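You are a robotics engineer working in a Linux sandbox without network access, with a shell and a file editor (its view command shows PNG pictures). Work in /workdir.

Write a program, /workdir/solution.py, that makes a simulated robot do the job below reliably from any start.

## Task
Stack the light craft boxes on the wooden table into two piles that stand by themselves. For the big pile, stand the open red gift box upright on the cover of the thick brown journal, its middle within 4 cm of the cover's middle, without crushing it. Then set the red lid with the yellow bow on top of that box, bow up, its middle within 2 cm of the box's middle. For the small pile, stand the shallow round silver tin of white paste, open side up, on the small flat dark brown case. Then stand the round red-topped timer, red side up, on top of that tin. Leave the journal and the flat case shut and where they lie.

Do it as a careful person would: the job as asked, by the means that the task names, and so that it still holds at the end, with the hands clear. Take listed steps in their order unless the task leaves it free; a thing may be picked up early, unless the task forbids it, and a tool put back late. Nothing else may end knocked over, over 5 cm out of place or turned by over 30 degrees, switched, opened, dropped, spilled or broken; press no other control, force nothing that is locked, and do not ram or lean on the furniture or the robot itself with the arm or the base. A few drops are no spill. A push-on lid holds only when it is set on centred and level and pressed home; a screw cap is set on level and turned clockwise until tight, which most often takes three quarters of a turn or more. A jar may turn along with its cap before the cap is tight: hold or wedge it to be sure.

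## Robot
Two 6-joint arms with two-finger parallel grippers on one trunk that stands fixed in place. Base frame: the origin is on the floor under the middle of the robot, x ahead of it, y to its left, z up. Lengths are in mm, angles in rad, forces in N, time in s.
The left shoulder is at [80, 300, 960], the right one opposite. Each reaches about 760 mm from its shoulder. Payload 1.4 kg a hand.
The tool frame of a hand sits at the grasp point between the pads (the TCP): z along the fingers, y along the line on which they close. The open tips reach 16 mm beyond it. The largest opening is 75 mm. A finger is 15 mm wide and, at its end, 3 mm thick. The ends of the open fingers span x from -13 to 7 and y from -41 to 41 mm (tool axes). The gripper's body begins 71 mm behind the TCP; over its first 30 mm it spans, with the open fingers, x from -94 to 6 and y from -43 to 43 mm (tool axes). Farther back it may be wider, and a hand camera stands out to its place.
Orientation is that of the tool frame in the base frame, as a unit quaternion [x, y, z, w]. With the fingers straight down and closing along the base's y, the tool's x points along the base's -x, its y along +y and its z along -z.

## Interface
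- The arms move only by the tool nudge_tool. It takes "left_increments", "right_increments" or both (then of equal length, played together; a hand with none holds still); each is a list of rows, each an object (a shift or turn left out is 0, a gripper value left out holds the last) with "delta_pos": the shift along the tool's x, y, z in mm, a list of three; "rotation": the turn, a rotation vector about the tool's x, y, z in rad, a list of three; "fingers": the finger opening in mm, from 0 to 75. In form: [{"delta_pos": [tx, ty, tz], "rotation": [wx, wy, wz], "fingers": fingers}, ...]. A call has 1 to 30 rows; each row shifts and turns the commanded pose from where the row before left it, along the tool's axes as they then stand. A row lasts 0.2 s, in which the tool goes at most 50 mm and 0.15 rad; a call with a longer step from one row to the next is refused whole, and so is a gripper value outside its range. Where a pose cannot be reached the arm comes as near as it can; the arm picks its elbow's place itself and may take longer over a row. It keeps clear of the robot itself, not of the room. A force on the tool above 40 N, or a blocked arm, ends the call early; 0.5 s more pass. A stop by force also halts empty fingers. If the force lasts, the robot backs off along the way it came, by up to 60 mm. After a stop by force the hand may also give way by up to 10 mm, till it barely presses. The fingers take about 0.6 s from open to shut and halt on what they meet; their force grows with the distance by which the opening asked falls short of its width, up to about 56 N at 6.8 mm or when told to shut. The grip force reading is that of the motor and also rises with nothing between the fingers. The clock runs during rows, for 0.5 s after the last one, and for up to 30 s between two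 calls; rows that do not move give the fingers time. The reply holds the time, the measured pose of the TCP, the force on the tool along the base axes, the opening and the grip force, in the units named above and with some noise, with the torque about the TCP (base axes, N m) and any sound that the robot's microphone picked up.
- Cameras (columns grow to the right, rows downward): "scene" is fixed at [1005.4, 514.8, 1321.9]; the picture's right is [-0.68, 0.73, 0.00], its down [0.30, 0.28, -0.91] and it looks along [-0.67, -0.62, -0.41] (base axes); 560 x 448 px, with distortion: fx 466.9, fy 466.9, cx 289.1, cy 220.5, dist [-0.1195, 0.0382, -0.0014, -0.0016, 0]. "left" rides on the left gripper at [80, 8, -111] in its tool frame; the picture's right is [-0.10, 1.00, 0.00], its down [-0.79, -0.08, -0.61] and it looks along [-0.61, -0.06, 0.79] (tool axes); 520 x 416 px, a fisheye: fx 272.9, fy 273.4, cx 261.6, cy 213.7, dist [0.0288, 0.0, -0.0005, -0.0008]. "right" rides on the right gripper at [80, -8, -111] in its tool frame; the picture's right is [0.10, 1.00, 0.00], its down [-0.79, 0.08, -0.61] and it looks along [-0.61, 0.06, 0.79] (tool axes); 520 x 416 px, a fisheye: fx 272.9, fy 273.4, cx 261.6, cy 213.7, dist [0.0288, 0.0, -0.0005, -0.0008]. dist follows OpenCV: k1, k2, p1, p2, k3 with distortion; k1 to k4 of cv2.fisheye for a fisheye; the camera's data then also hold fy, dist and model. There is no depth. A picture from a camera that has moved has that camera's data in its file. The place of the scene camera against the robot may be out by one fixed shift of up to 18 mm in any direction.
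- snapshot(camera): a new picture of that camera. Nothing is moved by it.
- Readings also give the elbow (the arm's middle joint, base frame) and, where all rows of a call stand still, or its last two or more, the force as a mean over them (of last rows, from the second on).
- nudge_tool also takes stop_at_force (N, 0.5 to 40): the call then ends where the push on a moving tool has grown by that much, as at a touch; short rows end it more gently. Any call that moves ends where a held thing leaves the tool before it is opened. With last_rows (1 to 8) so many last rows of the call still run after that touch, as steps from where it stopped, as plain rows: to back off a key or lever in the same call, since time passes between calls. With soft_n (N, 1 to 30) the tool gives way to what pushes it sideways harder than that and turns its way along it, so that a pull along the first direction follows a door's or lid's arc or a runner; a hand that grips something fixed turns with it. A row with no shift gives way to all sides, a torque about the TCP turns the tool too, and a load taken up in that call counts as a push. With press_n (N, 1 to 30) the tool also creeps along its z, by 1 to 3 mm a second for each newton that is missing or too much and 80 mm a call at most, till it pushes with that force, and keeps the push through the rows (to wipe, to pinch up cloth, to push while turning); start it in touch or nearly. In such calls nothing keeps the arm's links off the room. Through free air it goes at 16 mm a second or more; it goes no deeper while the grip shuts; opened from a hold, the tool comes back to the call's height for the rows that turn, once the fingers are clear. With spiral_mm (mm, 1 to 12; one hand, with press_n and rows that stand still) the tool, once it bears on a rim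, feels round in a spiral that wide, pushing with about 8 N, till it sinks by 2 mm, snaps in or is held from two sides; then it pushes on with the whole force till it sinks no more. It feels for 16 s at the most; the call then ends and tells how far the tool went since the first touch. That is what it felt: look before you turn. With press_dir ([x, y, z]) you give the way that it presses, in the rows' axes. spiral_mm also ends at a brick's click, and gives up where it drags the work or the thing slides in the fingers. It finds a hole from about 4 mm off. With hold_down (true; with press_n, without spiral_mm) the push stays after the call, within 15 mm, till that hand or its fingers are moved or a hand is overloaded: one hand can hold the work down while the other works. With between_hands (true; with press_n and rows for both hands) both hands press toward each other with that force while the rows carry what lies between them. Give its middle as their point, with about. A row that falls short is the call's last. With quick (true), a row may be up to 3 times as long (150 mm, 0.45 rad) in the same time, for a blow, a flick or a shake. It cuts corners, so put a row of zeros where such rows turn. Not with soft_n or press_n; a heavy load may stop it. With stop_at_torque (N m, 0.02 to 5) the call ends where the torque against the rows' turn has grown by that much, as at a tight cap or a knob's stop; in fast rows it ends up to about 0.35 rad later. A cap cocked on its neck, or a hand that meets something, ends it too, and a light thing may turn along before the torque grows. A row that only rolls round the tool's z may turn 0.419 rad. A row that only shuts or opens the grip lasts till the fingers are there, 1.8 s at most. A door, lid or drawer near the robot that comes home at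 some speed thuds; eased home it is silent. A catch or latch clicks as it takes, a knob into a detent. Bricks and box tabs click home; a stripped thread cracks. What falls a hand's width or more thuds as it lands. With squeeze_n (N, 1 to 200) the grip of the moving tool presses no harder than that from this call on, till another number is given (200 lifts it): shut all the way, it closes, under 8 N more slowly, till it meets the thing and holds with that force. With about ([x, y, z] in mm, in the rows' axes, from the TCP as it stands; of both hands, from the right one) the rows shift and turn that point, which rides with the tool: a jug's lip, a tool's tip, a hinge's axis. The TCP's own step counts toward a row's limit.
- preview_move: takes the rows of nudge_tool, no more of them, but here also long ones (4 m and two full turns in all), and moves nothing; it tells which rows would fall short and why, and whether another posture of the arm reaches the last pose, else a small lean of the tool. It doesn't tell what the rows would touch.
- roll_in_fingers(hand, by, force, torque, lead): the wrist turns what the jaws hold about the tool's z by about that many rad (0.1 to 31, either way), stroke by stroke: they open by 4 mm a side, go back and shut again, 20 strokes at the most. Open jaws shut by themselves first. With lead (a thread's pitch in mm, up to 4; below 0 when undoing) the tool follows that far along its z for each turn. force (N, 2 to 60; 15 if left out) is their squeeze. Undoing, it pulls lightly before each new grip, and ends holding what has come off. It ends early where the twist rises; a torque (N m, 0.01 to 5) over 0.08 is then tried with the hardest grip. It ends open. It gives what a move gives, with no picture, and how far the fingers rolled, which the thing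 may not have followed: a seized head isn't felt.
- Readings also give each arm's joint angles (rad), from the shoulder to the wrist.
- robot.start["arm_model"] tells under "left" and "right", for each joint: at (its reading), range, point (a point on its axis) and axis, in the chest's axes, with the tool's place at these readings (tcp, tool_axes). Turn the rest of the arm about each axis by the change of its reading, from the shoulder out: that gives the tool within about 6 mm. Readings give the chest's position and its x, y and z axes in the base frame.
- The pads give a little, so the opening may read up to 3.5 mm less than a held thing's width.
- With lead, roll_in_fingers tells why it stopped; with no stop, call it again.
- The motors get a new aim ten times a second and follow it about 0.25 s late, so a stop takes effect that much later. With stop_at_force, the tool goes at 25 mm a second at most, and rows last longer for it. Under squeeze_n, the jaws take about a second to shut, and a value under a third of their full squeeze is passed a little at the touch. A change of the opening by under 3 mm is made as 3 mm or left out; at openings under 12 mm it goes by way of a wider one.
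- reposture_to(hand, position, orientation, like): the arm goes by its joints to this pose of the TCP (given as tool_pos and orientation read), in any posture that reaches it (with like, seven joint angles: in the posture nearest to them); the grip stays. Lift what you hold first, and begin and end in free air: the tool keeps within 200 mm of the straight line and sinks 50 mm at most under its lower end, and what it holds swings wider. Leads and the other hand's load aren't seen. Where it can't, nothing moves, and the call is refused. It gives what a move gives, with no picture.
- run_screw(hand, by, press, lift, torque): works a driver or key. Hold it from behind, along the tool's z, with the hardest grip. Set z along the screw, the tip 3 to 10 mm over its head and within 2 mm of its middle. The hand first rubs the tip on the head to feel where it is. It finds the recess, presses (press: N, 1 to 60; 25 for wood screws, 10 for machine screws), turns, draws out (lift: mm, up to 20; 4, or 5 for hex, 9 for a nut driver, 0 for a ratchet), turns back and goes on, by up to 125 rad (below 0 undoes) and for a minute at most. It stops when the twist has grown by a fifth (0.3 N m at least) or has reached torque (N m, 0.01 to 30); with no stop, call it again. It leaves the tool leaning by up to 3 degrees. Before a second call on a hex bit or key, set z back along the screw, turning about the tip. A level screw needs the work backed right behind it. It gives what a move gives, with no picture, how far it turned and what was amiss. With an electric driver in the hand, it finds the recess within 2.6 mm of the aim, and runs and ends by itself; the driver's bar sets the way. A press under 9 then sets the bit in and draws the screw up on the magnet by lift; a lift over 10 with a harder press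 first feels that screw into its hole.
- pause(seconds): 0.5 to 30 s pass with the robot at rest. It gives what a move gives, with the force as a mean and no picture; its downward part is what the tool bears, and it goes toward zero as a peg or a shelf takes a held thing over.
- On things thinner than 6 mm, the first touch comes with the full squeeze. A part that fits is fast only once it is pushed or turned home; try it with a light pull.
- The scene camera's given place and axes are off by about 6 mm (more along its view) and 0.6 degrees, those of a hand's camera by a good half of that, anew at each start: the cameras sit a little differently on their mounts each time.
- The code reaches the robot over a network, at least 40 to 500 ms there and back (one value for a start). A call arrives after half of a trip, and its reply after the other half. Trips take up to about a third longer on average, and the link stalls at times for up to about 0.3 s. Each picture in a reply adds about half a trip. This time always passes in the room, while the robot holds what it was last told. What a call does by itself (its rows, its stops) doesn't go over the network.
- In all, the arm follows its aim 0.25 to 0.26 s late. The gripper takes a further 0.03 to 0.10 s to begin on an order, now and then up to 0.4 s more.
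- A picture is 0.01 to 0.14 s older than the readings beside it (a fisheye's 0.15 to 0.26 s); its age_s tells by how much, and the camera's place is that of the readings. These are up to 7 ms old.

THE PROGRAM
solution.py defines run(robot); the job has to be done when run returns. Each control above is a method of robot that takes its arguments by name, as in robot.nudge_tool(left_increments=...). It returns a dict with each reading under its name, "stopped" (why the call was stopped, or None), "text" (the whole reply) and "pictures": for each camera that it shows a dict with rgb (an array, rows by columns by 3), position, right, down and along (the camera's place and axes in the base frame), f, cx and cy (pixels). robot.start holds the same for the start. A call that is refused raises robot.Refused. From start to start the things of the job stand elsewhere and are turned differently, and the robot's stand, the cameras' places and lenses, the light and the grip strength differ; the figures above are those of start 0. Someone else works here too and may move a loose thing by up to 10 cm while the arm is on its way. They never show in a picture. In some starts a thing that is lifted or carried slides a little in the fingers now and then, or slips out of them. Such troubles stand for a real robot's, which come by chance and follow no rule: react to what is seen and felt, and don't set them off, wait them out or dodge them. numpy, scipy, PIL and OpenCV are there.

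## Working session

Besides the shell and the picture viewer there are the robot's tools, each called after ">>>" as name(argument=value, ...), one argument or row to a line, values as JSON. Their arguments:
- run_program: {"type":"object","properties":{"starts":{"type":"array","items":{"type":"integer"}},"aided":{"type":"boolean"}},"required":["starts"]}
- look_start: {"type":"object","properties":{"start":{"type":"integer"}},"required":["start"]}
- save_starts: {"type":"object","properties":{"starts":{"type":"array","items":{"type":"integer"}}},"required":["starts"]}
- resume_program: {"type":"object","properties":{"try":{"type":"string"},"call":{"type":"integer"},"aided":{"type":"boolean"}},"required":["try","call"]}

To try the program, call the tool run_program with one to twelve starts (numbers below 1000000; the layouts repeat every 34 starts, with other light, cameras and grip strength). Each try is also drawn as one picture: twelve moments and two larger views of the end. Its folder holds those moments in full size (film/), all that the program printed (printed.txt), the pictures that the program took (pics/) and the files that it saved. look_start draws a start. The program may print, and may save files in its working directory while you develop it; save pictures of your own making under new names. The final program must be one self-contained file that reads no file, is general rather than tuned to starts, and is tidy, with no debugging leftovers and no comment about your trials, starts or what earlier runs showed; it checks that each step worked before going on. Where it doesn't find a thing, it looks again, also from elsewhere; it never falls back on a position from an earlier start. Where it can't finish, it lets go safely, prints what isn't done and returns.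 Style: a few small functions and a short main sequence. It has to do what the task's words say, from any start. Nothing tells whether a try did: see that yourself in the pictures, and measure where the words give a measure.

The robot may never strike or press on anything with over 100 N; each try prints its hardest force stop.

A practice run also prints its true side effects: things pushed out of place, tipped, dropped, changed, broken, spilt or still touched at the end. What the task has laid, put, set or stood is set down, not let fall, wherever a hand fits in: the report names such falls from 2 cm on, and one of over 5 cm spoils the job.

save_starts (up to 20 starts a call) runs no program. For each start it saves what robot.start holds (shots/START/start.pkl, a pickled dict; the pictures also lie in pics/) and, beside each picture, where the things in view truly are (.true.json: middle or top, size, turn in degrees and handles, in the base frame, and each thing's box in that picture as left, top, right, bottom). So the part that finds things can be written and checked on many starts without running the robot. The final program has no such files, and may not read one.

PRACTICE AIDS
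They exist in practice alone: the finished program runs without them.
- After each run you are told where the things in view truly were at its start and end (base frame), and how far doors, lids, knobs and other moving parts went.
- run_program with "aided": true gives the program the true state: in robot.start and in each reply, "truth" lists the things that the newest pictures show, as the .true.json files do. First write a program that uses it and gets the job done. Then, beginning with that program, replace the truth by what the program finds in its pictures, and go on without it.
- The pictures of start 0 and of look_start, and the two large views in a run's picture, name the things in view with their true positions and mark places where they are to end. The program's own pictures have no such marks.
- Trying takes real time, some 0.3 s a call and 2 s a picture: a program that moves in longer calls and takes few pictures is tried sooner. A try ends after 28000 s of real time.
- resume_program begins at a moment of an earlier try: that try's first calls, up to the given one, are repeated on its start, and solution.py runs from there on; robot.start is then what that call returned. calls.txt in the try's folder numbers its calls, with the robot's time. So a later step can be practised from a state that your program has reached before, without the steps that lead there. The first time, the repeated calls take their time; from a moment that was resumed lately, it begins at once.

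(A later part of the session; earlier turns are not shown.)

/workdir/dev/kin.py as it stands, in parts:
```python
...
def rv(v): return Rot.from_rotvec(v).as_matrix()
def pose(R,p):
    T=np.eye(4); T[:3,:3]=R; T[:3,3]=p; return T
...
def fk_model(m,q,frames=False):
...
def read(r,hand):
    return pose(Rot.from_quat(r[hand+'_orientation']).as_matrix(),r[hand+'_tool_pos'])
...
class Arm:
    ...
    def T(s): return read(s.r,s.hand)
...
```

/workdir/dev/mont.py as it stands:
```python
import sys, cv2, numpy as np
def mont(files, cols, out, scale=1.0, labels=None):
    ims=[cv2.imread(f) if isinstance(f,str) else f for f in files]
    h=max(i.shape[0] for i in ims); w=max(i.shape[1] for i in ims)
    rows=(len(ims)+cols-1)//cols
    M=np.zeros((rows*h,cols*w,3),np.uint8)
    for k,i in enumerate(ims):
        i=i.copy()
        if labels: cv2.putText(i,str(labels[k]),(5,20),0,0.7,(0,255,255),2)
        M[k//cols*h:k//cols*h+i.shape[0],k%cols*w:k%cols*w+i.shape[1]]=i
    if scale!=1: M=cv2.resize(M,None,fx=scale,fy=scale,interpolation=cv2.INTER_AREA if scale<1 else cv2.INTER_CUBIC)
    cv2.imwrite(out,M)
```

View /workdir/dev/m.png

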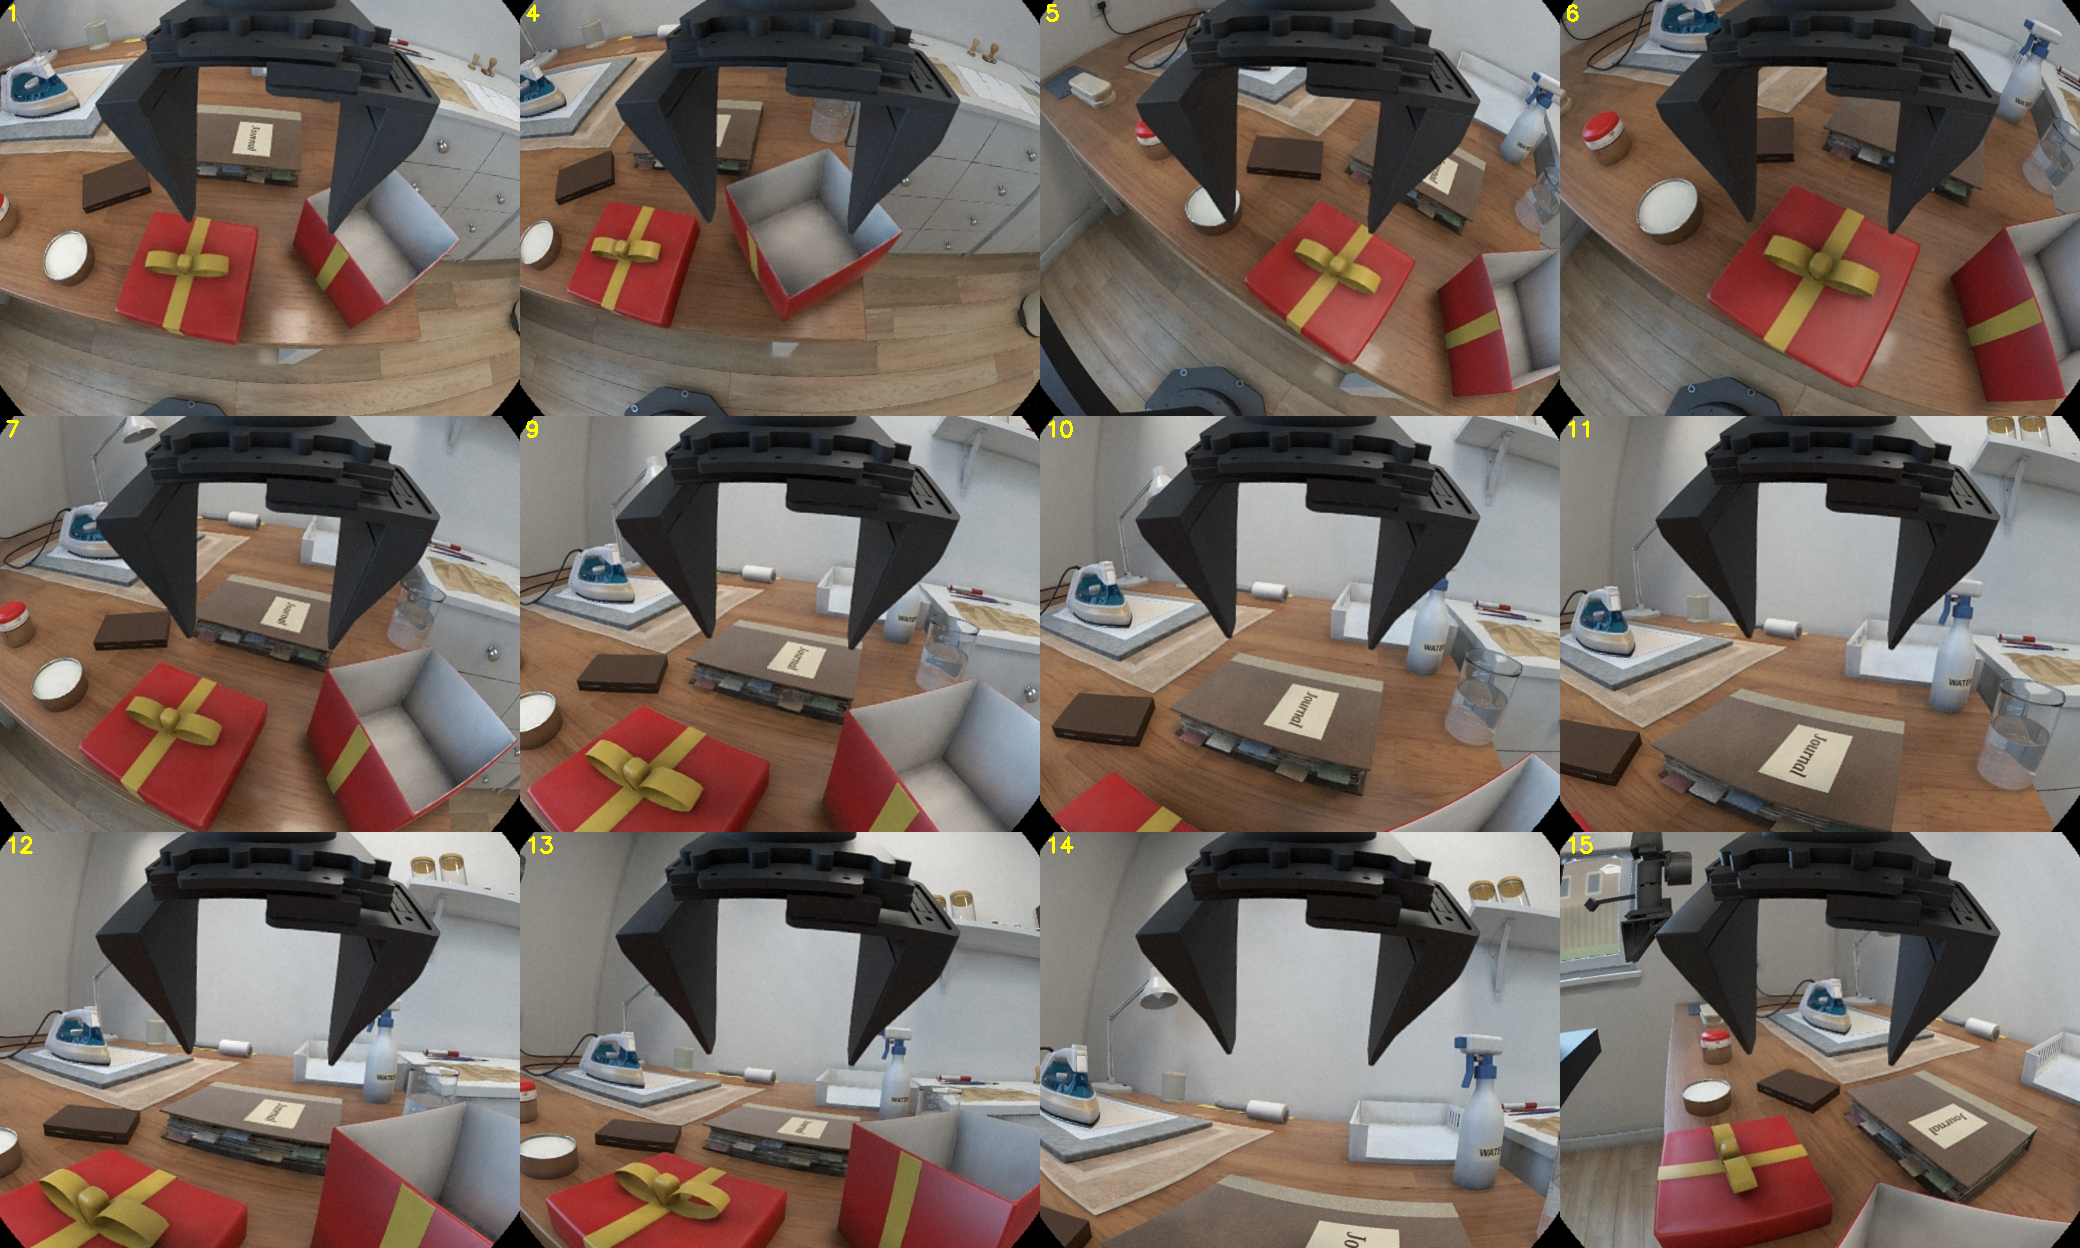

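View /workdir/dev/m2.png

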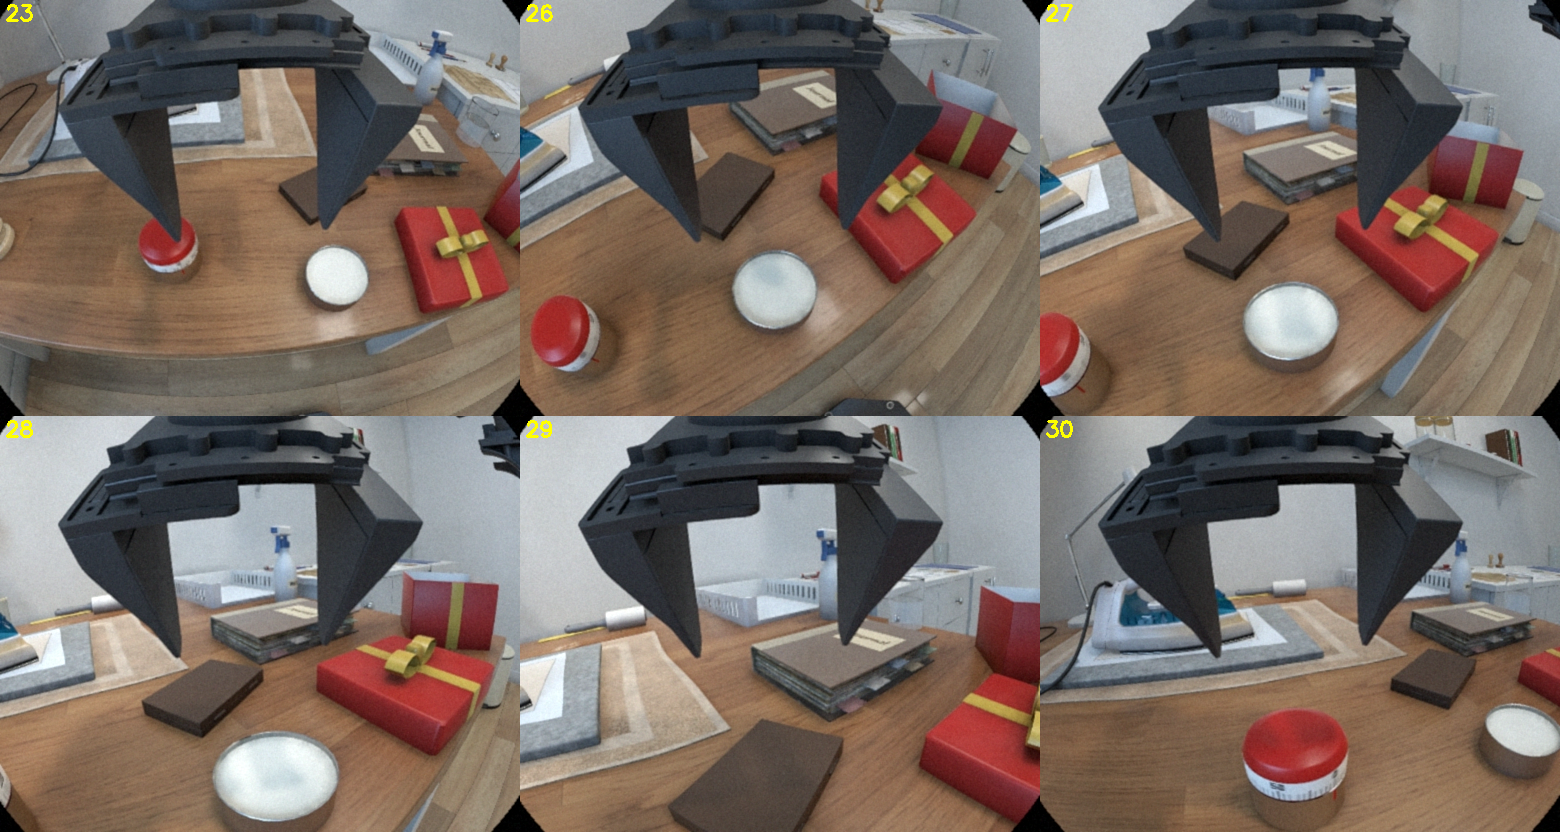

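```bash
cd /workdir/dev; cat > vis0.py <<'E'
import numpy as np, cv2
from kin import *
from scipy.ndimage import map_coordinates
class View:
    def __init__(s,pic):
        s.pic=pic; s.rgb=pic['rgb']
        R=np.array([pic['right'],pic['down'],pic['along']]).T
        s.T=pose(Rot.from_matrix(R).as_matrix(),pic['position'])
        s.img=cv2.GaussianBlur(s.rgb.astype(np.float32),(0,0),0.7)
        r,g,b=np.moveaxis(s.img+8,2,0); m=(r+g+b)/3
        s.f={'red':(r-2*g+b)/m,'yellow':(g-b)/m-(r-g)/m*0.5,'light':np.log(m),'dark':-np.log(m),'white':np.log(b)}
    def px(s,P):
        p=s.pic; k=p['dist']; x,y,z=P[...,0],P[...,1],P[...,2]
        if p['model']=='fisheye':
            r=np.hypot(x,y)+1e-9; t=np.arctan2(r,z); t2=t*t
            g=t*(1+t2*(k[0]+t2*(k[1]+t2*(k[2]+t2*k[3]))))/r; u,v=x*g,y*g
        else:
            x,y=x/z,y/z; r2=x*x+y*y; g=1+r2*(k[0]+r2*(k[1]+r2*k[4]))
            u=x*g+2*k[2]*x*y+k[3]*(r2+2*x*x); v=y*g+k[2]*(r2+2*y*y)+2*k[3]*x*y
        return np.stack([p['f']*u+p['cx'],p['fy']*v+p['cy']],-1)
def ap(T,P): return P@T[:3,:3].T+T[:3,3]
inv=np.linalg.inv
def rect(a,b,z,c=(0,0)): return np.array([[c[0]+sx*a/2,c[1]+sy*b/2,z] for sx,sy in((1,1),(-1,1),(-1,-1),(1,-1))],float)
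def ring(d,z,n=48): t=np.arange(n)*2*np.pi/n; return np.c_[d/2*np.cos(t),d/2*np.sin(t),np.full(n,z)]
def outline(P,eye,step=4.):
    ax=P.mean(0)-eye; ax/=np.linalg.norm(ax); a=np.cross(ax,[0.3,0.5,0.1]); a/=np.linalg.norm(a); b=np.cross(ax,a)
    Q=P-eye; uv=np.c_[Q@a,Q@b]/(Q@ax)[:,None]
    H=P[cv2.convexHull(uv.astype(np.float32),returnPoints=False)[:,0]]
    A=[];D=[]
    for p,q in zip(H,np.roll(H,-1,0)):
        L=np.linalg.norm(q-p); n=max(1,int(L/step))
        A.append(p+(q-p)*((np.arange(n)+.5)/n)[:,None]); D.append(np.tile((q-p)/L,(n,1)))
    return np.vstack(A),np.vstack(D)
def hand_mask(v,Ttool,w=75):
    M=np.zeros(v.rgb.shape[:2],np.uint8); C=inv(v.T)@Ttool; eye=inv(C)[:3,3]
    parts=[np.array([[x,y,z] for x in(-94,8) for y in(-55,55) for z in(-60,-120)],float)]
    for sg in(1,-1):
        parts.append(np.array([[x,sg*(w/2+y),z] for x,y,z in[(7,-2,18),(7,5,18),(-13,-2,18),(-13,5,18),(8,-2,-62),(8,32,-62),(8,28,-45),(-80,-2,-62),(-80,30,-62)]],float))
    for P in parts:
        cv2.fillPoly(M,[v.px(ap(C,outline(P,eye)[0])).round().astype(np.int32)],1)
    return cv2.dilate(M,np.ones((5,5),np.uint8))
def search(v,C,P,D,feat,sign,w,mask):
    u=v.px(ap(C,P)); t=v.px(ap(C,P+D*.5))-u; t/=np.linalg.norm(t,axis=1)[:,None]+1e-9; n=np.c_[t[:,1],-t[:,0]]
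    s=np.arange(-w-1,w+1.01,.5); S=(u[:,None]+n[:,None]*s[None,:,None]).astype(np.float32)
    f=cv2.remap(v.f[feat],S,None,cv2.INTER_LINEAR,borderMode=cv2.BORDER_REPLICATE)*sign
    c=cv2.remap(v.img,S,None,cv2.INTER_LINEAR,borderMode=cv2.BORDER_REPLICATE)
    bad=cv2.remap(mask,S,None,cv2.INTER_NEAREST,borderValue=1)
    g=(f[:,:-4]-f[:,4:])*(1-bad[:,2:-2])
    k=(g*np.exp(-.5*(s[2:-2]/w)**2)).argmax(1); i=np.arange(len(k))
    ok=(g[i,k]>0.1)&(bad[:,len(s)//2]==0)&(k>0)&(k<g.shape[1]-1)
    # centroid of the colour step
    j=np.clip(k[:,None]+2+np.arange(-4,5),0,len(s)-1); cc=c[i[:,None],j]; d=cc[:,-1]-cc[:,0]
    pr=((cc-cc[:,:1])*d[:,None]).sum(2)/((d*d).sum(1)[:,None]+1e-6)
    off=s[k+2]+np.clip((0.5-np.trapezoid(pr,axis=1)/8)*4,-1.5,1.5)
    return u+n*off[:,None],n,ok
def se3(x): return pose(rv(x[3:]),x[:3])
def fitcam(v,Tc,objs,mask,ws=(20,14,9,6,4,3,2,2)):
    Tc=Tc.copy()
    for w in ws:
        PP=[];UU=[];NN=[]
        for O,parts in objs:
            C=inv(Tc)@O; eye=inv(C)[:3,3]
            for P,feat,sign,nrm in parts:
                if nrm is not None and (eye-P.mean(0))@nrm<10: continue
                if (ap(C,P)[:,2]<10).any(): continue
                A,D=outline(P,eye); u,n,ok=search(v,C,A,D,feat,sign,w,mask)
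                PP.append(ap(O,A[ok]));UU.append(u[ok]);NN.append(n[ok])
        P=np.vstack(PP);U=np.vstack(UU);N=np.vstack(NN)
        for it in range(5):
            res=lambda x:((v.px(ap(inv(Tc@se3(x)),P))-U)*N).sum(1)
            r=res(np.zeros(6)); J=np.array([(res(np.eye(6)[i]*1e-4)-r)/1e-4 for i in range(6)]).T
            W=1/(1+(r/(w/4))**2)
            H=J.T@(J*W[:,None])+np.diag([1e-2]*3+[100]*3)*w
            Tc=Tc@se3(-np.linalg.solve(H,J.T@(W*r)))
    return Tc,U,r,np.sqrt(np.diag(inv(H)))
def walls(s,h):
    out=[]
    for k in range(4):
        R=rv([0,0,k*np.pi/2]); out.append((np.array([[s/2,-s/2,0],[s/2,s/2,0],[s/2,s/2,h],[s/2,-s/2,h]])@R.T,'red',1,R[:,0]))
    return out
MODELS={'keepsake box':walls(131,97)+[(rect(128,128,97),'red',-1,np.array([0,0,1.]))],
 'box lid':[(np.vstack([rect(138,138,0),rect(138,138,26)]),'red',1,None)],
 'ink pad':[(np.vstack([rect(110,72,0),rect(110,72,15)]),'dark',1,None)],
 'tin of solid paste':[(ring(69,22),'white',1,None)],
 'junk journal cover':[]}
def truth_objs(truth):
    o={}
    for t in truth:
        if t['name'] in MODELS:
            c=t.get('centre',t.get('top')); o[t['name']]=pose(rv([0,0,np.radians(t['yaw'])]),[c[0],c[1],800])
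        if t['name']=='kitchen timer': o[t['name']]=pose(np.eye(3),[*t['centre'][:2],800])
    return o
E
cat > err.py <<'E'
import pickle,sys
from vis0 import *
from mont import mont
np.set_printoptions(precision=1,suppress=True,linewidth=170)
out=[]
for run in sys.argv[1:]:
    st,log=pickle.load(open(f'../runs/{run}/log.pkl','rb')); O=truth_objs(st['truth']); ims=[]; res=[]
    for i,(h,r,s) in enumerate(log):
        v=View(s['pictures'][h]); Tt=read(r,h); m=hand_mask(v,Tt)
        objs=[(O[n],MODELS[n]) for n in MODELS]
        try: Tc,U,rr,sd=fitcam(v,v.T,objs,m)
        except Exception as e: print(i,'fail'); continue
        Tr=Tc@inv(v.T)@Tt; w=np.degrees(Rot.from_matrix(Tt[:3,:3].T@Tr[:3,:3]).as_rotvec())
        if run==sys.argv[1] or i in(1,2,3,7,9,10,12,17,19,20,21): print(i,h[0],Tt[:3,3].round(),'dp',Tr[:3,3]-Tt[:3,3],'rot(tool)',w,'n',(abs(rr)<1).sum(),len(rr),'med %.2f'%np.median(abs(rr)))
        res.append((i,h,r,v.pic,Tc,(abs(rr)<1).sum(),np.median(abs(rr))))
        im=v.rgb[...,::-1].copy(); im[m>0]//=2
        for u,e in zip(U,rr): cv2.circle(im,tuple(u.round().astype(int)),1,(0,255,0) if abs(e)<1 else (255,0,0),-1)
        ims.append(cv2.rotate(im,cv2.ROTATE_180))
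    pickle.dump((st['arm_model'],O,res),open(f'cam_{run}.pkl','wb'))
    if run==sys.argv[1]: mont([ims[i] for i in(1,6,9,12,22,27)],3,'m.png')
E
python3 err.py 004_start0 004_start34 004_start2
```

```text
0 r [ 329. -200. 1028.] dp [ 0.1 -0.7 -1.9] rot(tool) [2.1 0.5 2.5] n 395 425 med 0.40
1 r [ 399. -199. 1001.] dp [-0.7  0.1 -3. ] rot(tool) [1.8 0.7 2.2] n 334 384 med 0.38
2 r [ 403. -202. 1000.] dp [-2.3 -3.4 -1.5] rot(tool) [1.3 1.9 2.4] n 343 386 med 0.43
3 r [ 399. -199.  996.] dp [-0.7  3.5 -3.5] rot(tool) [ 2.2 -1.2  2.2] n 338 407 med 0.28
4 r [ 399. -301.  999.] dp [-2.4  2.  -2. ] rot(tool) [1.8 1.1 2.1] n 455 532 med 0.26
5 r [ 380. -100.  987.] dp [-1.6 -3.2 -2.9] rot(tool) [2.2 1.  2.3] n 385 423 med 0.31
6 r [ 428. -120.  931.] dp [-1.8  1.  -3.5] rot(tool) [2.8 1.2 2.5] n 284 366 med 0.41
7 r [ 432. -199.  975.] dp [-2.8 -0.1 -5.6] rot(tool) [1.7 1.2 2.1] n 355 417 med 0.29
8 r [ 499. -200.  986.] dp [ 0.3 -0.9 -9.2] rot(tool) [0.6 1.6 2.1] n 279 322 med 0.28
9 r [ 482. -201.  954.] dp [-1.2 -0.5 -8.8] rot(tool) [1.4 1.2 2. ] n 249 295 med 0.24
10 r [ 558. -199.  967.] dp [-3.7  2.4 -7.3] rot(tool) [1.7 1.5 2.4] n 96 96 med 0.07
11 r [ 600. -200.  965.] dp [-3.1  3.7 -9.4] rot(tool) [1.6 1.4 2.6] n 65 65 med 0.08
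12 r [ 482. -202.  949.] dp [-1.  -0.1 -9.7] rot(tool) [1.4 1.1 2.1] n 182 247 med 0.36
13 r [ 421. -201.  963.] dp [ 0.  -1.  -9.9] rot(tool) [1.5 1.2 2.2] n 226 336 med 0.45
14 r [ 649. -148.  968.] dp [  4.5  11.5 -14.2] rot(tool) [1.8 2.2 2. ] n 18 18 med 0.05
15 r [ 479. -202.  970.] dp [ -3.3   0.4 -11.6] rot(tool) [-0.2  2.1  3.1] n 214 248 med 0.18
16 r [ 480. -202.  987.] dp [ 1.1  0.3 -4.8] rot(tool) [ 1.8 -0.6  1.6] n 186 197 med 0.39
17 r [ 400. -198. 1000.] dp [-0.4  0.1 -2.9] rot(tool) [1.9 0.7 2.1] n 350 388 med 0.38
18 r [ 359. -201. 1016.] dp [ 0.4 -1.6 -2.6] rot(tool) [2.  0.7 2.4] n 386 445 med 0.42
19 r [ 396. -199. 1003.] dp [-1.1 -0.  -2.9] rot(tool) [2.  0.6 2.2] n 326 383 med 0.33
20 r [ 401. -201. 1000.] dp [-2.4 -3.9 -2.1] rot(tool) [1.4 1.8 2.4] n 334 378 med 0.38
21 r [ 400. -198.  999.] dp [-0.7 -0.1 -3.5] rot(tool) [1.8 0.9 2. ] n 336 379 med 0.38
22 l [ 328.  202. 1030.] dp [  5.7 -10.3   1.1] rot(tool) [ 0.8 -2.1 -0.5] n 345 375 med 0.33
23 l [398. 152. 982.] dp [  3.5 -10.6  -2. ] rot(tool) [ 0.7 -2.3 -0.5] n 302 334 med 0.38
24 l [404. 148. 981.] dp [  1.4 -11.2  -2.5] rot(tool) [-0.3 -2.5 -0.2] n 229 250 med 0.23
25 l [399. 147. 976.] dp [  5.4 -11.6   0.5] rot(tool) [ 1.3 -1.7 -0. ] n 190 215 med 0.29
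26 l [423.  63. 937.] dp [  1.1 -11.7  -5.3] rot(tool) [ 0.5 -2.5 -0.1] n 246 279 med 0.26
27 l [420.  60. 922.] dp [  1.4 -12.1   1.5] rot(tool) [ 0.5 -2.1 -0.1] n 283 330 med 0.36
28 l [449.  58. 900.] dp [ -1.8 -13.    5.4] rot(tool) [ 0.4 -2.3  0.1] n 357 443 med 0.44
29 l [560.  29. 910.] dp [ -2.9 -11.5   5. ] rot(tool) [-0.  -2.7 -0.1] n 265 289 med 0.26
30 l [472. 231. 916.] dp [ 1.5 -5.7  9.7] rot(tool) [ 0.4 -2.3  0.5] n 152 177 med 0.28
31 l [399. 153. 982.] dp [  3.8 -11.   -1.3] rot(tool) [ 0.6 -2.2 -0.6] n 283 327 med 0.35
1 r [ 398. -200. 1002.] dp [ 4.5 -1.2  1.4] rot(tool) [1.8 0.8 1.9] n 341 386 med 0.34
2 r [ 402. -200.  998.] dp [ 3.9 -0.9  1.8] rot(tool) [1.4 1.7 2.2] n 314 372 med 0.37
3 r [ 399. -200.  998.] dp [ 4.7 -1.4  1.5] rot(tool) [1.4 1.4 2. ] n 268 308 med 0.37
7 r [ 431. -199.  972.] dp [ 2.  -1.4 -0.7] rot(tool) [1.4 1.4 2. ] n 328 400 med 0.41
9 r [ 481. -201.  953.] dp [ 2.1 -1.1 -3.3] rot(tool) [1.3 1.3 1.9] n 248 287 med 0.32
10 r [ 559. -200.  967.] dp [-2.3  0.8 -0.3] rot(tool) [1.8 1.3 2.2] n 96 96 med 0.08
12 r [ 484. -201.  954.] dp [-1.  -5.  -3.4] rot(tool) [1.1 1.1 2.3] n 184 206 med 0.26
17 r [ 398. -197. 1001.] dp [ 4.7 -1.1  1.7] rot(tool) [2.  0.7 1.9] n 337 385 med 0.33
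19 r [ 396. -197. 1004.] dp [ 4.3 -1.4  1.4] rot(tool) [2.  0.8 2. ] n 329 381 med 0.35
20 r [ 401. -201.  997.] dp [ 3.9 -0.8  2.1] rot(tool) [1.4 1.8 2.2] n 331 381 med 0.36
21 r [ 399. -198. 1000.] dp [ 4.9 -1.8  0.7] rot(tool) [1.8 0.9 1.9] n 327 375 med 0.38
1 r [ 398. -196. 1000.] dp [ 9.8  4.5 -3.2] rot(tool) [-1.5  1.5 -2. ] n 354 395 med 0.37
2 r [ 402. -203.  996.] dp [ 6.3  7.2 -5. ] rot(tool) [-2.2  0.1 -1.7] n 269 305 med 0.27
3 r [ 400. -199.  997.] dp [ 8.4 -2.4 -4. ] rot(tool) [-0.1  2.2 -2.1] n 442 489 med 0.43
7 r [ 431. -201.  972.] dp [ 8.   5.6 -3.2] rot(tool) [-1.6  1.4 -2. ] n 320 363 med 0.39
9 r [ 480. -201.  955.] dp [10.5  4.5 -7.4] rot(tool) [-2.3  1.  -2. ] n 230 253 med 0.24
10 r [ 559. -200.  967.] dp [ 9.7  4.2 -6.6] rot(tool) [-2.3  0.6 -2.1] n 154 157 med 0.14
12 r [ 481. -204.  951.] dp [11.6  3.  -7.3] rot(tool) [-2.2  0.7 -2. ] n 182 201 med 0.19
17 r [ 399. -199. 1000.] dp [ 9.8  4.2 -3.4] rot(tool) [-1.4  1.5 -2. ] n 356 398 med 0.35
19 r [ 398. -197. 1003.] dp [ 9.9  4.3 -3.2] rot(tool) [-1.5  1.6 -2. ] n 355 400 med 0.36
20 r [ 401. -203.  997.] dp [ 5.8  7.4 -4.6] rot(tool) [-2.2  0.1 -1.8] n 269 308 med 0.27
21 r [ 400. -198. 1001.] dp [ 9.7  4.5 -3.4] rot(tool) [-1.5  1.6 -2. ] n 352 397 med 0.37
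```

View /workdir/dev/m.png

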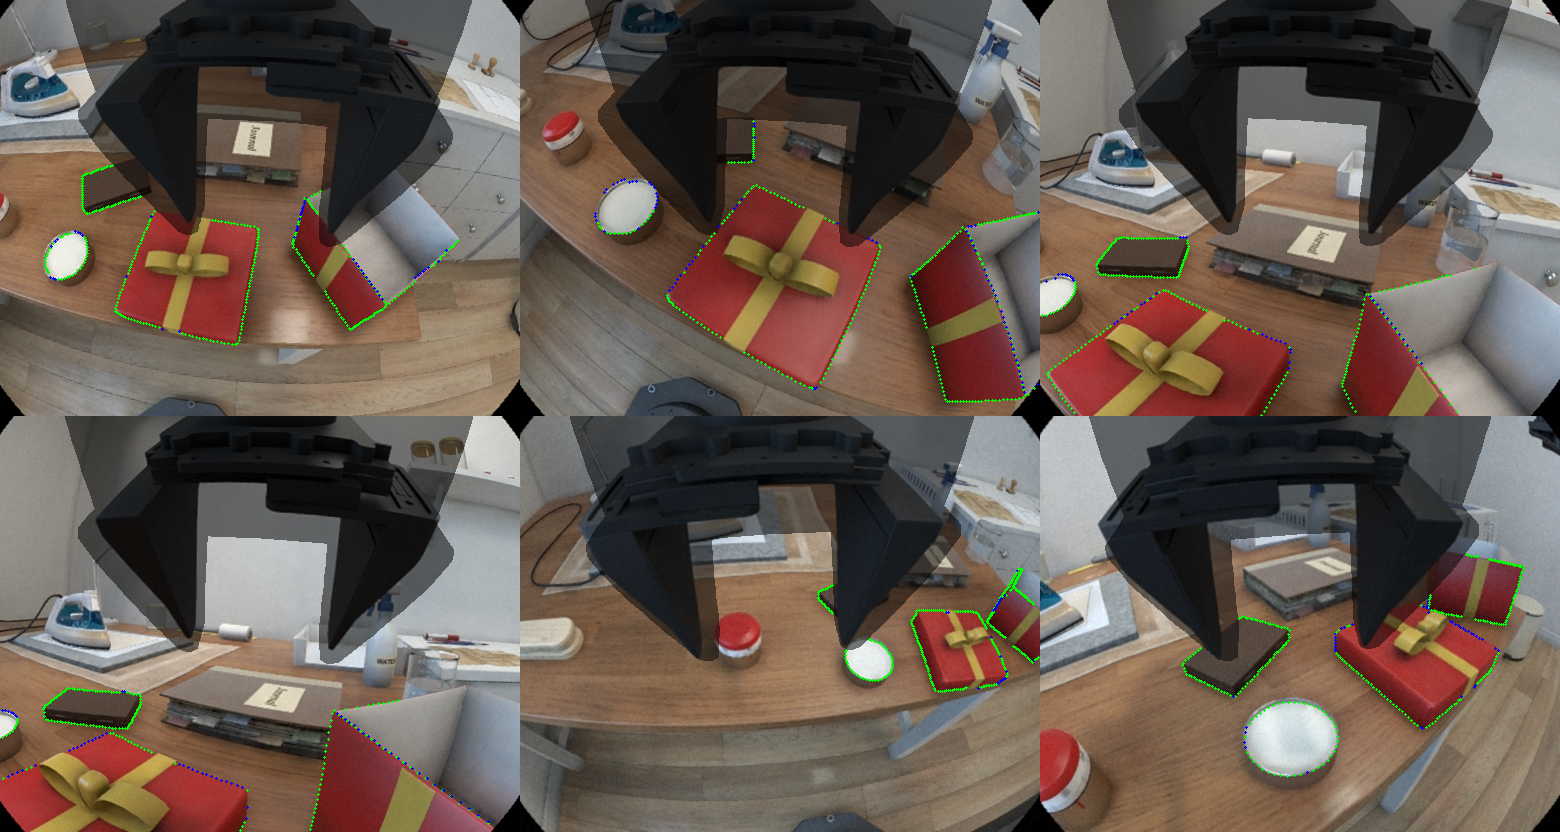

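```bash
cd /workdir/dev; cat > errfit.py <<'E'
import pickle,sys
from vis0 import *
np.set_printoptions(precision=2,suppress=True,linewidth=170)
for run in sys.argv[1:]:
  am,O,res=pickle.load(open(f'cam_{run}.pkl','rb'))
  for hand in('right','left'):
    A=[];b=[];ids=[]
    for i,h,r,pic,Tc,n,med in res:
        if h!=hand or n<170: continue
        v=View(pic); Tt=read(r,h); Tr=Tc@inv(v.T)@Tt
        e=np.r_[Tr[:3,3]-Tt[:3,3],Rot.from_matrix(Tr[:3,:3]@Tt[:3,:3].T).as_rotvec()*200]
        T,F=fk_model(am[h],r[h+'_joint angles'],True); p=Tt[:3,3]
        J=np.array([np.r_[np.cross(a,p-c),a*200]*np.pi/180 for c,a in F]).T
        coms=[((F[1][0]+F[2][0])/2,1.4,2),((F[2][0]+F[3][0])/2,1.0,3),(F[4][0],0.7,4),(p-Tt[:3,2]*110-Tt[:3,0]*44,0.7,6)]
        tau=np.array([sum(a@np.cross(c0-c,[0,0,-9.81*m])/1000 for c0,m,k in coms if k>j) for j,(c,a) in enumerate(F)])
        M=np.zeros((6,6)); M[:3,:3]=Tt[:3,:3]; M[3:,3:]=Tt[:3,:3]*200*np.pi/180
        A.append(np.c_[J,(J*tau)[:,1:5],M]); b.append(e); ids.append(i)
    A=np.vstack(A); b=np.concatenate(b)
    for nm,sd in(('off+flex+mount',[2]*6+[.5]*4+[4]*3+[2]*3),('off+mount',[2]*6+[1e-4]*4+[4]*3+[2]*3),('off+mount.4',[2]*6+[1e-4]*4+[4]*3+[.4]*3)):
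        x=np.linalg.solve(A.T@A+np.diag(1/np.array(sd)**2),A.T@b); r=(b-A@x).reshape(-1,6)
        print(run,hand,nm,x,'rms',r.std(0))
E
python3 errfit.py 004_start0 004_start34 004_start2
```

```text
004_start0 right off+flex+mount [ 0.51  1.64 -4.57  1.23  2.13  1.52 -0.03  0.68 -0.49 -0.45  2.38  1.51  0.19 -0.33 -0.07  1.19] rms [0.87 1.38 0.87 1.08 0.66 0.71]
004_start0 right off+mount [ 0.5   1.67 -1.19  1.1   2.12  1.51 -0.    0.    0.   -0.    2.68  1.56 -1.11 -0.35 -0.33  1.17] rms [0.95 1.5  1.44 1.07 0.65 0.7 ]
004_start0 right off+mount.4 [ 0.48  1.64 -1.16  1.05  2.08  2.58 -0.    0.    0.   -0.    2.73  0.71 -1.07 -0.31 -0.29  0.1 ] rms [0.95 1.49 1.46 1.07 0.63 0.7 ]
004_start0 left off+flex+mount [ 0.64 -0.59  3.18 -2.13 -0.6   0.67  0.07 -0.59  0.48  0.01  0.5  -2.77 -1.73 -0.49 -0.82 -0.17] rms [1.01 0.74 1.41 0.8  0.85 0.76]
004_start0 left off+mount [ 0.67 -0.01  0.23 -1.96 -0.53  0.68  0.   -0.    0.    0.    0.37 -2.76 -1.25 -0.43 -0.72 -0.18] rms [0.98 0.75 2.02 0.74 0.72 0.77]
004_start0 left off+mount.4 [ 0.73 -0.07  0.29 -2.13 -0.33  0.91  0.   -0.   -0.    0.    0.86 -2.65 -1.26 -0.27 -0.5  -0.02] rms [0.97 0.78 2.02 0.76 0.71 0.77]
004_start34 right off+flex+mount [ 0.49  2.09 -5.4   1.27  1.77  1.21 -0.04  0.81 -0.69 -0.27 -2.74 -1.1  -5.22 -0.05 -0.14  1.31] rms [0.92 1.46 0.89 1.21 0.75 0.7 ]
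004_start34 right off+mount [ 0.54  2.19 -1.55  1.14  1.84  1.23 -0.    0.    0.   -0.   -2.05 -1.2  -6.87 -0.13 -0.48  1.33] rms [1.07 1.54 1.55 1.2  0.81 0.7 ]
004_start34 right off+mount.4 [ 0.53  2.14 -1.49  1.06  1.82  2.45 -0.    0.    0.   -0.   -1.92 -2.16 -6.81 -0.1  -0.39  0.11] rms [1.07 1.54 1.58 1.19 0.8  0.7 ]
004_start34 left off+flex+mount [ 0.31 -1.19  2.96 -2.09 -0.56  0.08  0.1  -0.48  0.46  0.    1.19  1.04 -4.21 -0.55 -0.88 -0.42] rms [0.9  0.71 1.4  0.58 0.79 0.79]
004_start34 left off+mount [ 0.36 -0.17  0.41 -1.86 -0.45  0.11  0.   -0.    0.    0.    1.34  1.13 -4.27 -0.44 -0.87 -0.43] rms [0.88 0.69 1.99 0.62 0.61 0.78]
004_start34 left off+mount.4 [ 0.42 -0.23  0.49 -2.06 -0.23  0.56  0.   -0.    0.    0.    1.92  1.41 -4.28 -0.27 -0.61 -0.04] rms [0.88 0.69 2.   0.63 0.63 0.8 ]
004_start2 right off+flex+mount [-0.64  3.7  -7.49  2.38 -2.09 -1.24 -0.18  0.99 -0.86 -0.33 -8.32  1.6   3.15 -0.03 -0.65 -1.36] rms [1.45 1.57 1.23 1.1  0.85 0.77]
004_start2 right off+mount [-0.61  2.69 -2.67  2.09 -2.04 -1.33 -0.    0.    0.   -0.   -7.47  1.62  1.07 -0.1  -0.98 -1.23] rms [1.62 1.69 2.87 1.08 0.8  0.75]
004_start2 right off+mount.4 [-0.59  2.6  -2.57  1.94 -2.03 -2.45 -0.    0.    0.   -0.   -7.26  2.37  1.15 -0.09 -0.83 -0.1 ] rms [1.65 1.7  2.9  1.01 0.75 0.76]
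004_start2 left off+flex+mount [-1.03  3.7  -4.7   3.84 -0.15 -0.05 -0.04  0.16  0.8  -0.04 -0.92  2.33 -6.84 -0.39  0.64 -0.5 ] rms [1.87 2.15 1.14 1.18 1.94 1.75]
004_start2 left off+mount [-0.97  3.45 -3.42  3.63  0.25  0.04 -0.    0.    0.   -0.   -0.53  1.71 -9.48 -0.    0.8  -0.46] rms [1.77 2.05 1.39 1.05 2.49 1.74]
004_start2 left off+mount.4 [-1.01  3.52 -3.51  3.84  0.18  0.42 -0.    0.    0.   -0.   -1.02  1.84 -9.46 -0.03  0.59 -0.04] rms [1.78 2.12 1.38 0.9  2.5  1.72]
```

```bash
cd /workdir/dev; cat > ortho.py <<'E'
import pickle,sys
from vis0 import *
from mont import mont
def plane(v,Tc,O,ax,level,half,px,c=(0,0)):
    g=np.arange(-half,half,px); a,b=np.meshgrid(g+c[0],-g+c[1]); l=np.full_like(a,level)
    P={'z':np.stack([a,b,l],-1),'x':np.stack([l,a,b],-1),'y':np.stack([a,l,b],-1)}[ax]
    im=cv2.remap(v.rgb[...,::-1],v.px(ap(inv(Tc)@O,P)).astype(np.float32),None,cv2.INTER_CUBIC)
    st=10 if half<80 else 20
    for t in range(-200,201,st):
        x=int(round((t-c[0]+half)/px)); y=int(round((half+c[1]-t)/px))
        for t2 in range(-200,201,st):
            y2=int(round((half+c[1]-t2)/px)); cv2.circle(im,(x,y2),1,(255,255,0) if t and t2 else (255,0,255),-1)
        if t%(2*st)==0: cv2.putText(im,str(t),(x-8,im.shape[0]-4),0,.4,(255,255,255)); cv2.putText(im,str(t),(0,y+4),0,.4,(255,255,255))
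    return im
if __name__=='__main__':
    am,O,res=pickle.load(open('cam_004_start0.pkl','rb')); R={i:(View(p),Tc) for i,h,r,p,Tc,n,m in res}
    ims=[plane(*R[10],O['junk journal cover'],'z',37,110,.4),plane(*R[6],O['box lid'],'z',26,77,.28),plane(*R[6],O['box lid'],'z',45,55,.2),
     plane(*R[13],O['box lid'],'y',0,55,.2,(0,30)),plane(*R[12],O['box lid'],'y',-9,55,.2,(0,30)),plane(*R[13],O['box lid'],'y',-69.5,77,.28,(0,30)),
     plane(*R[30],O['kitchen timer'],'x',0,55,.2,(0,30)),plane(*R[26],O['tin of solid paste'],'z',24,44,.16),plane(*R[28],O['tin of solid paste'],'z',24,44,.16)]
    mont(ims,3,'m.png')
E
python3 ortho.py
```

```text
(no output)
```

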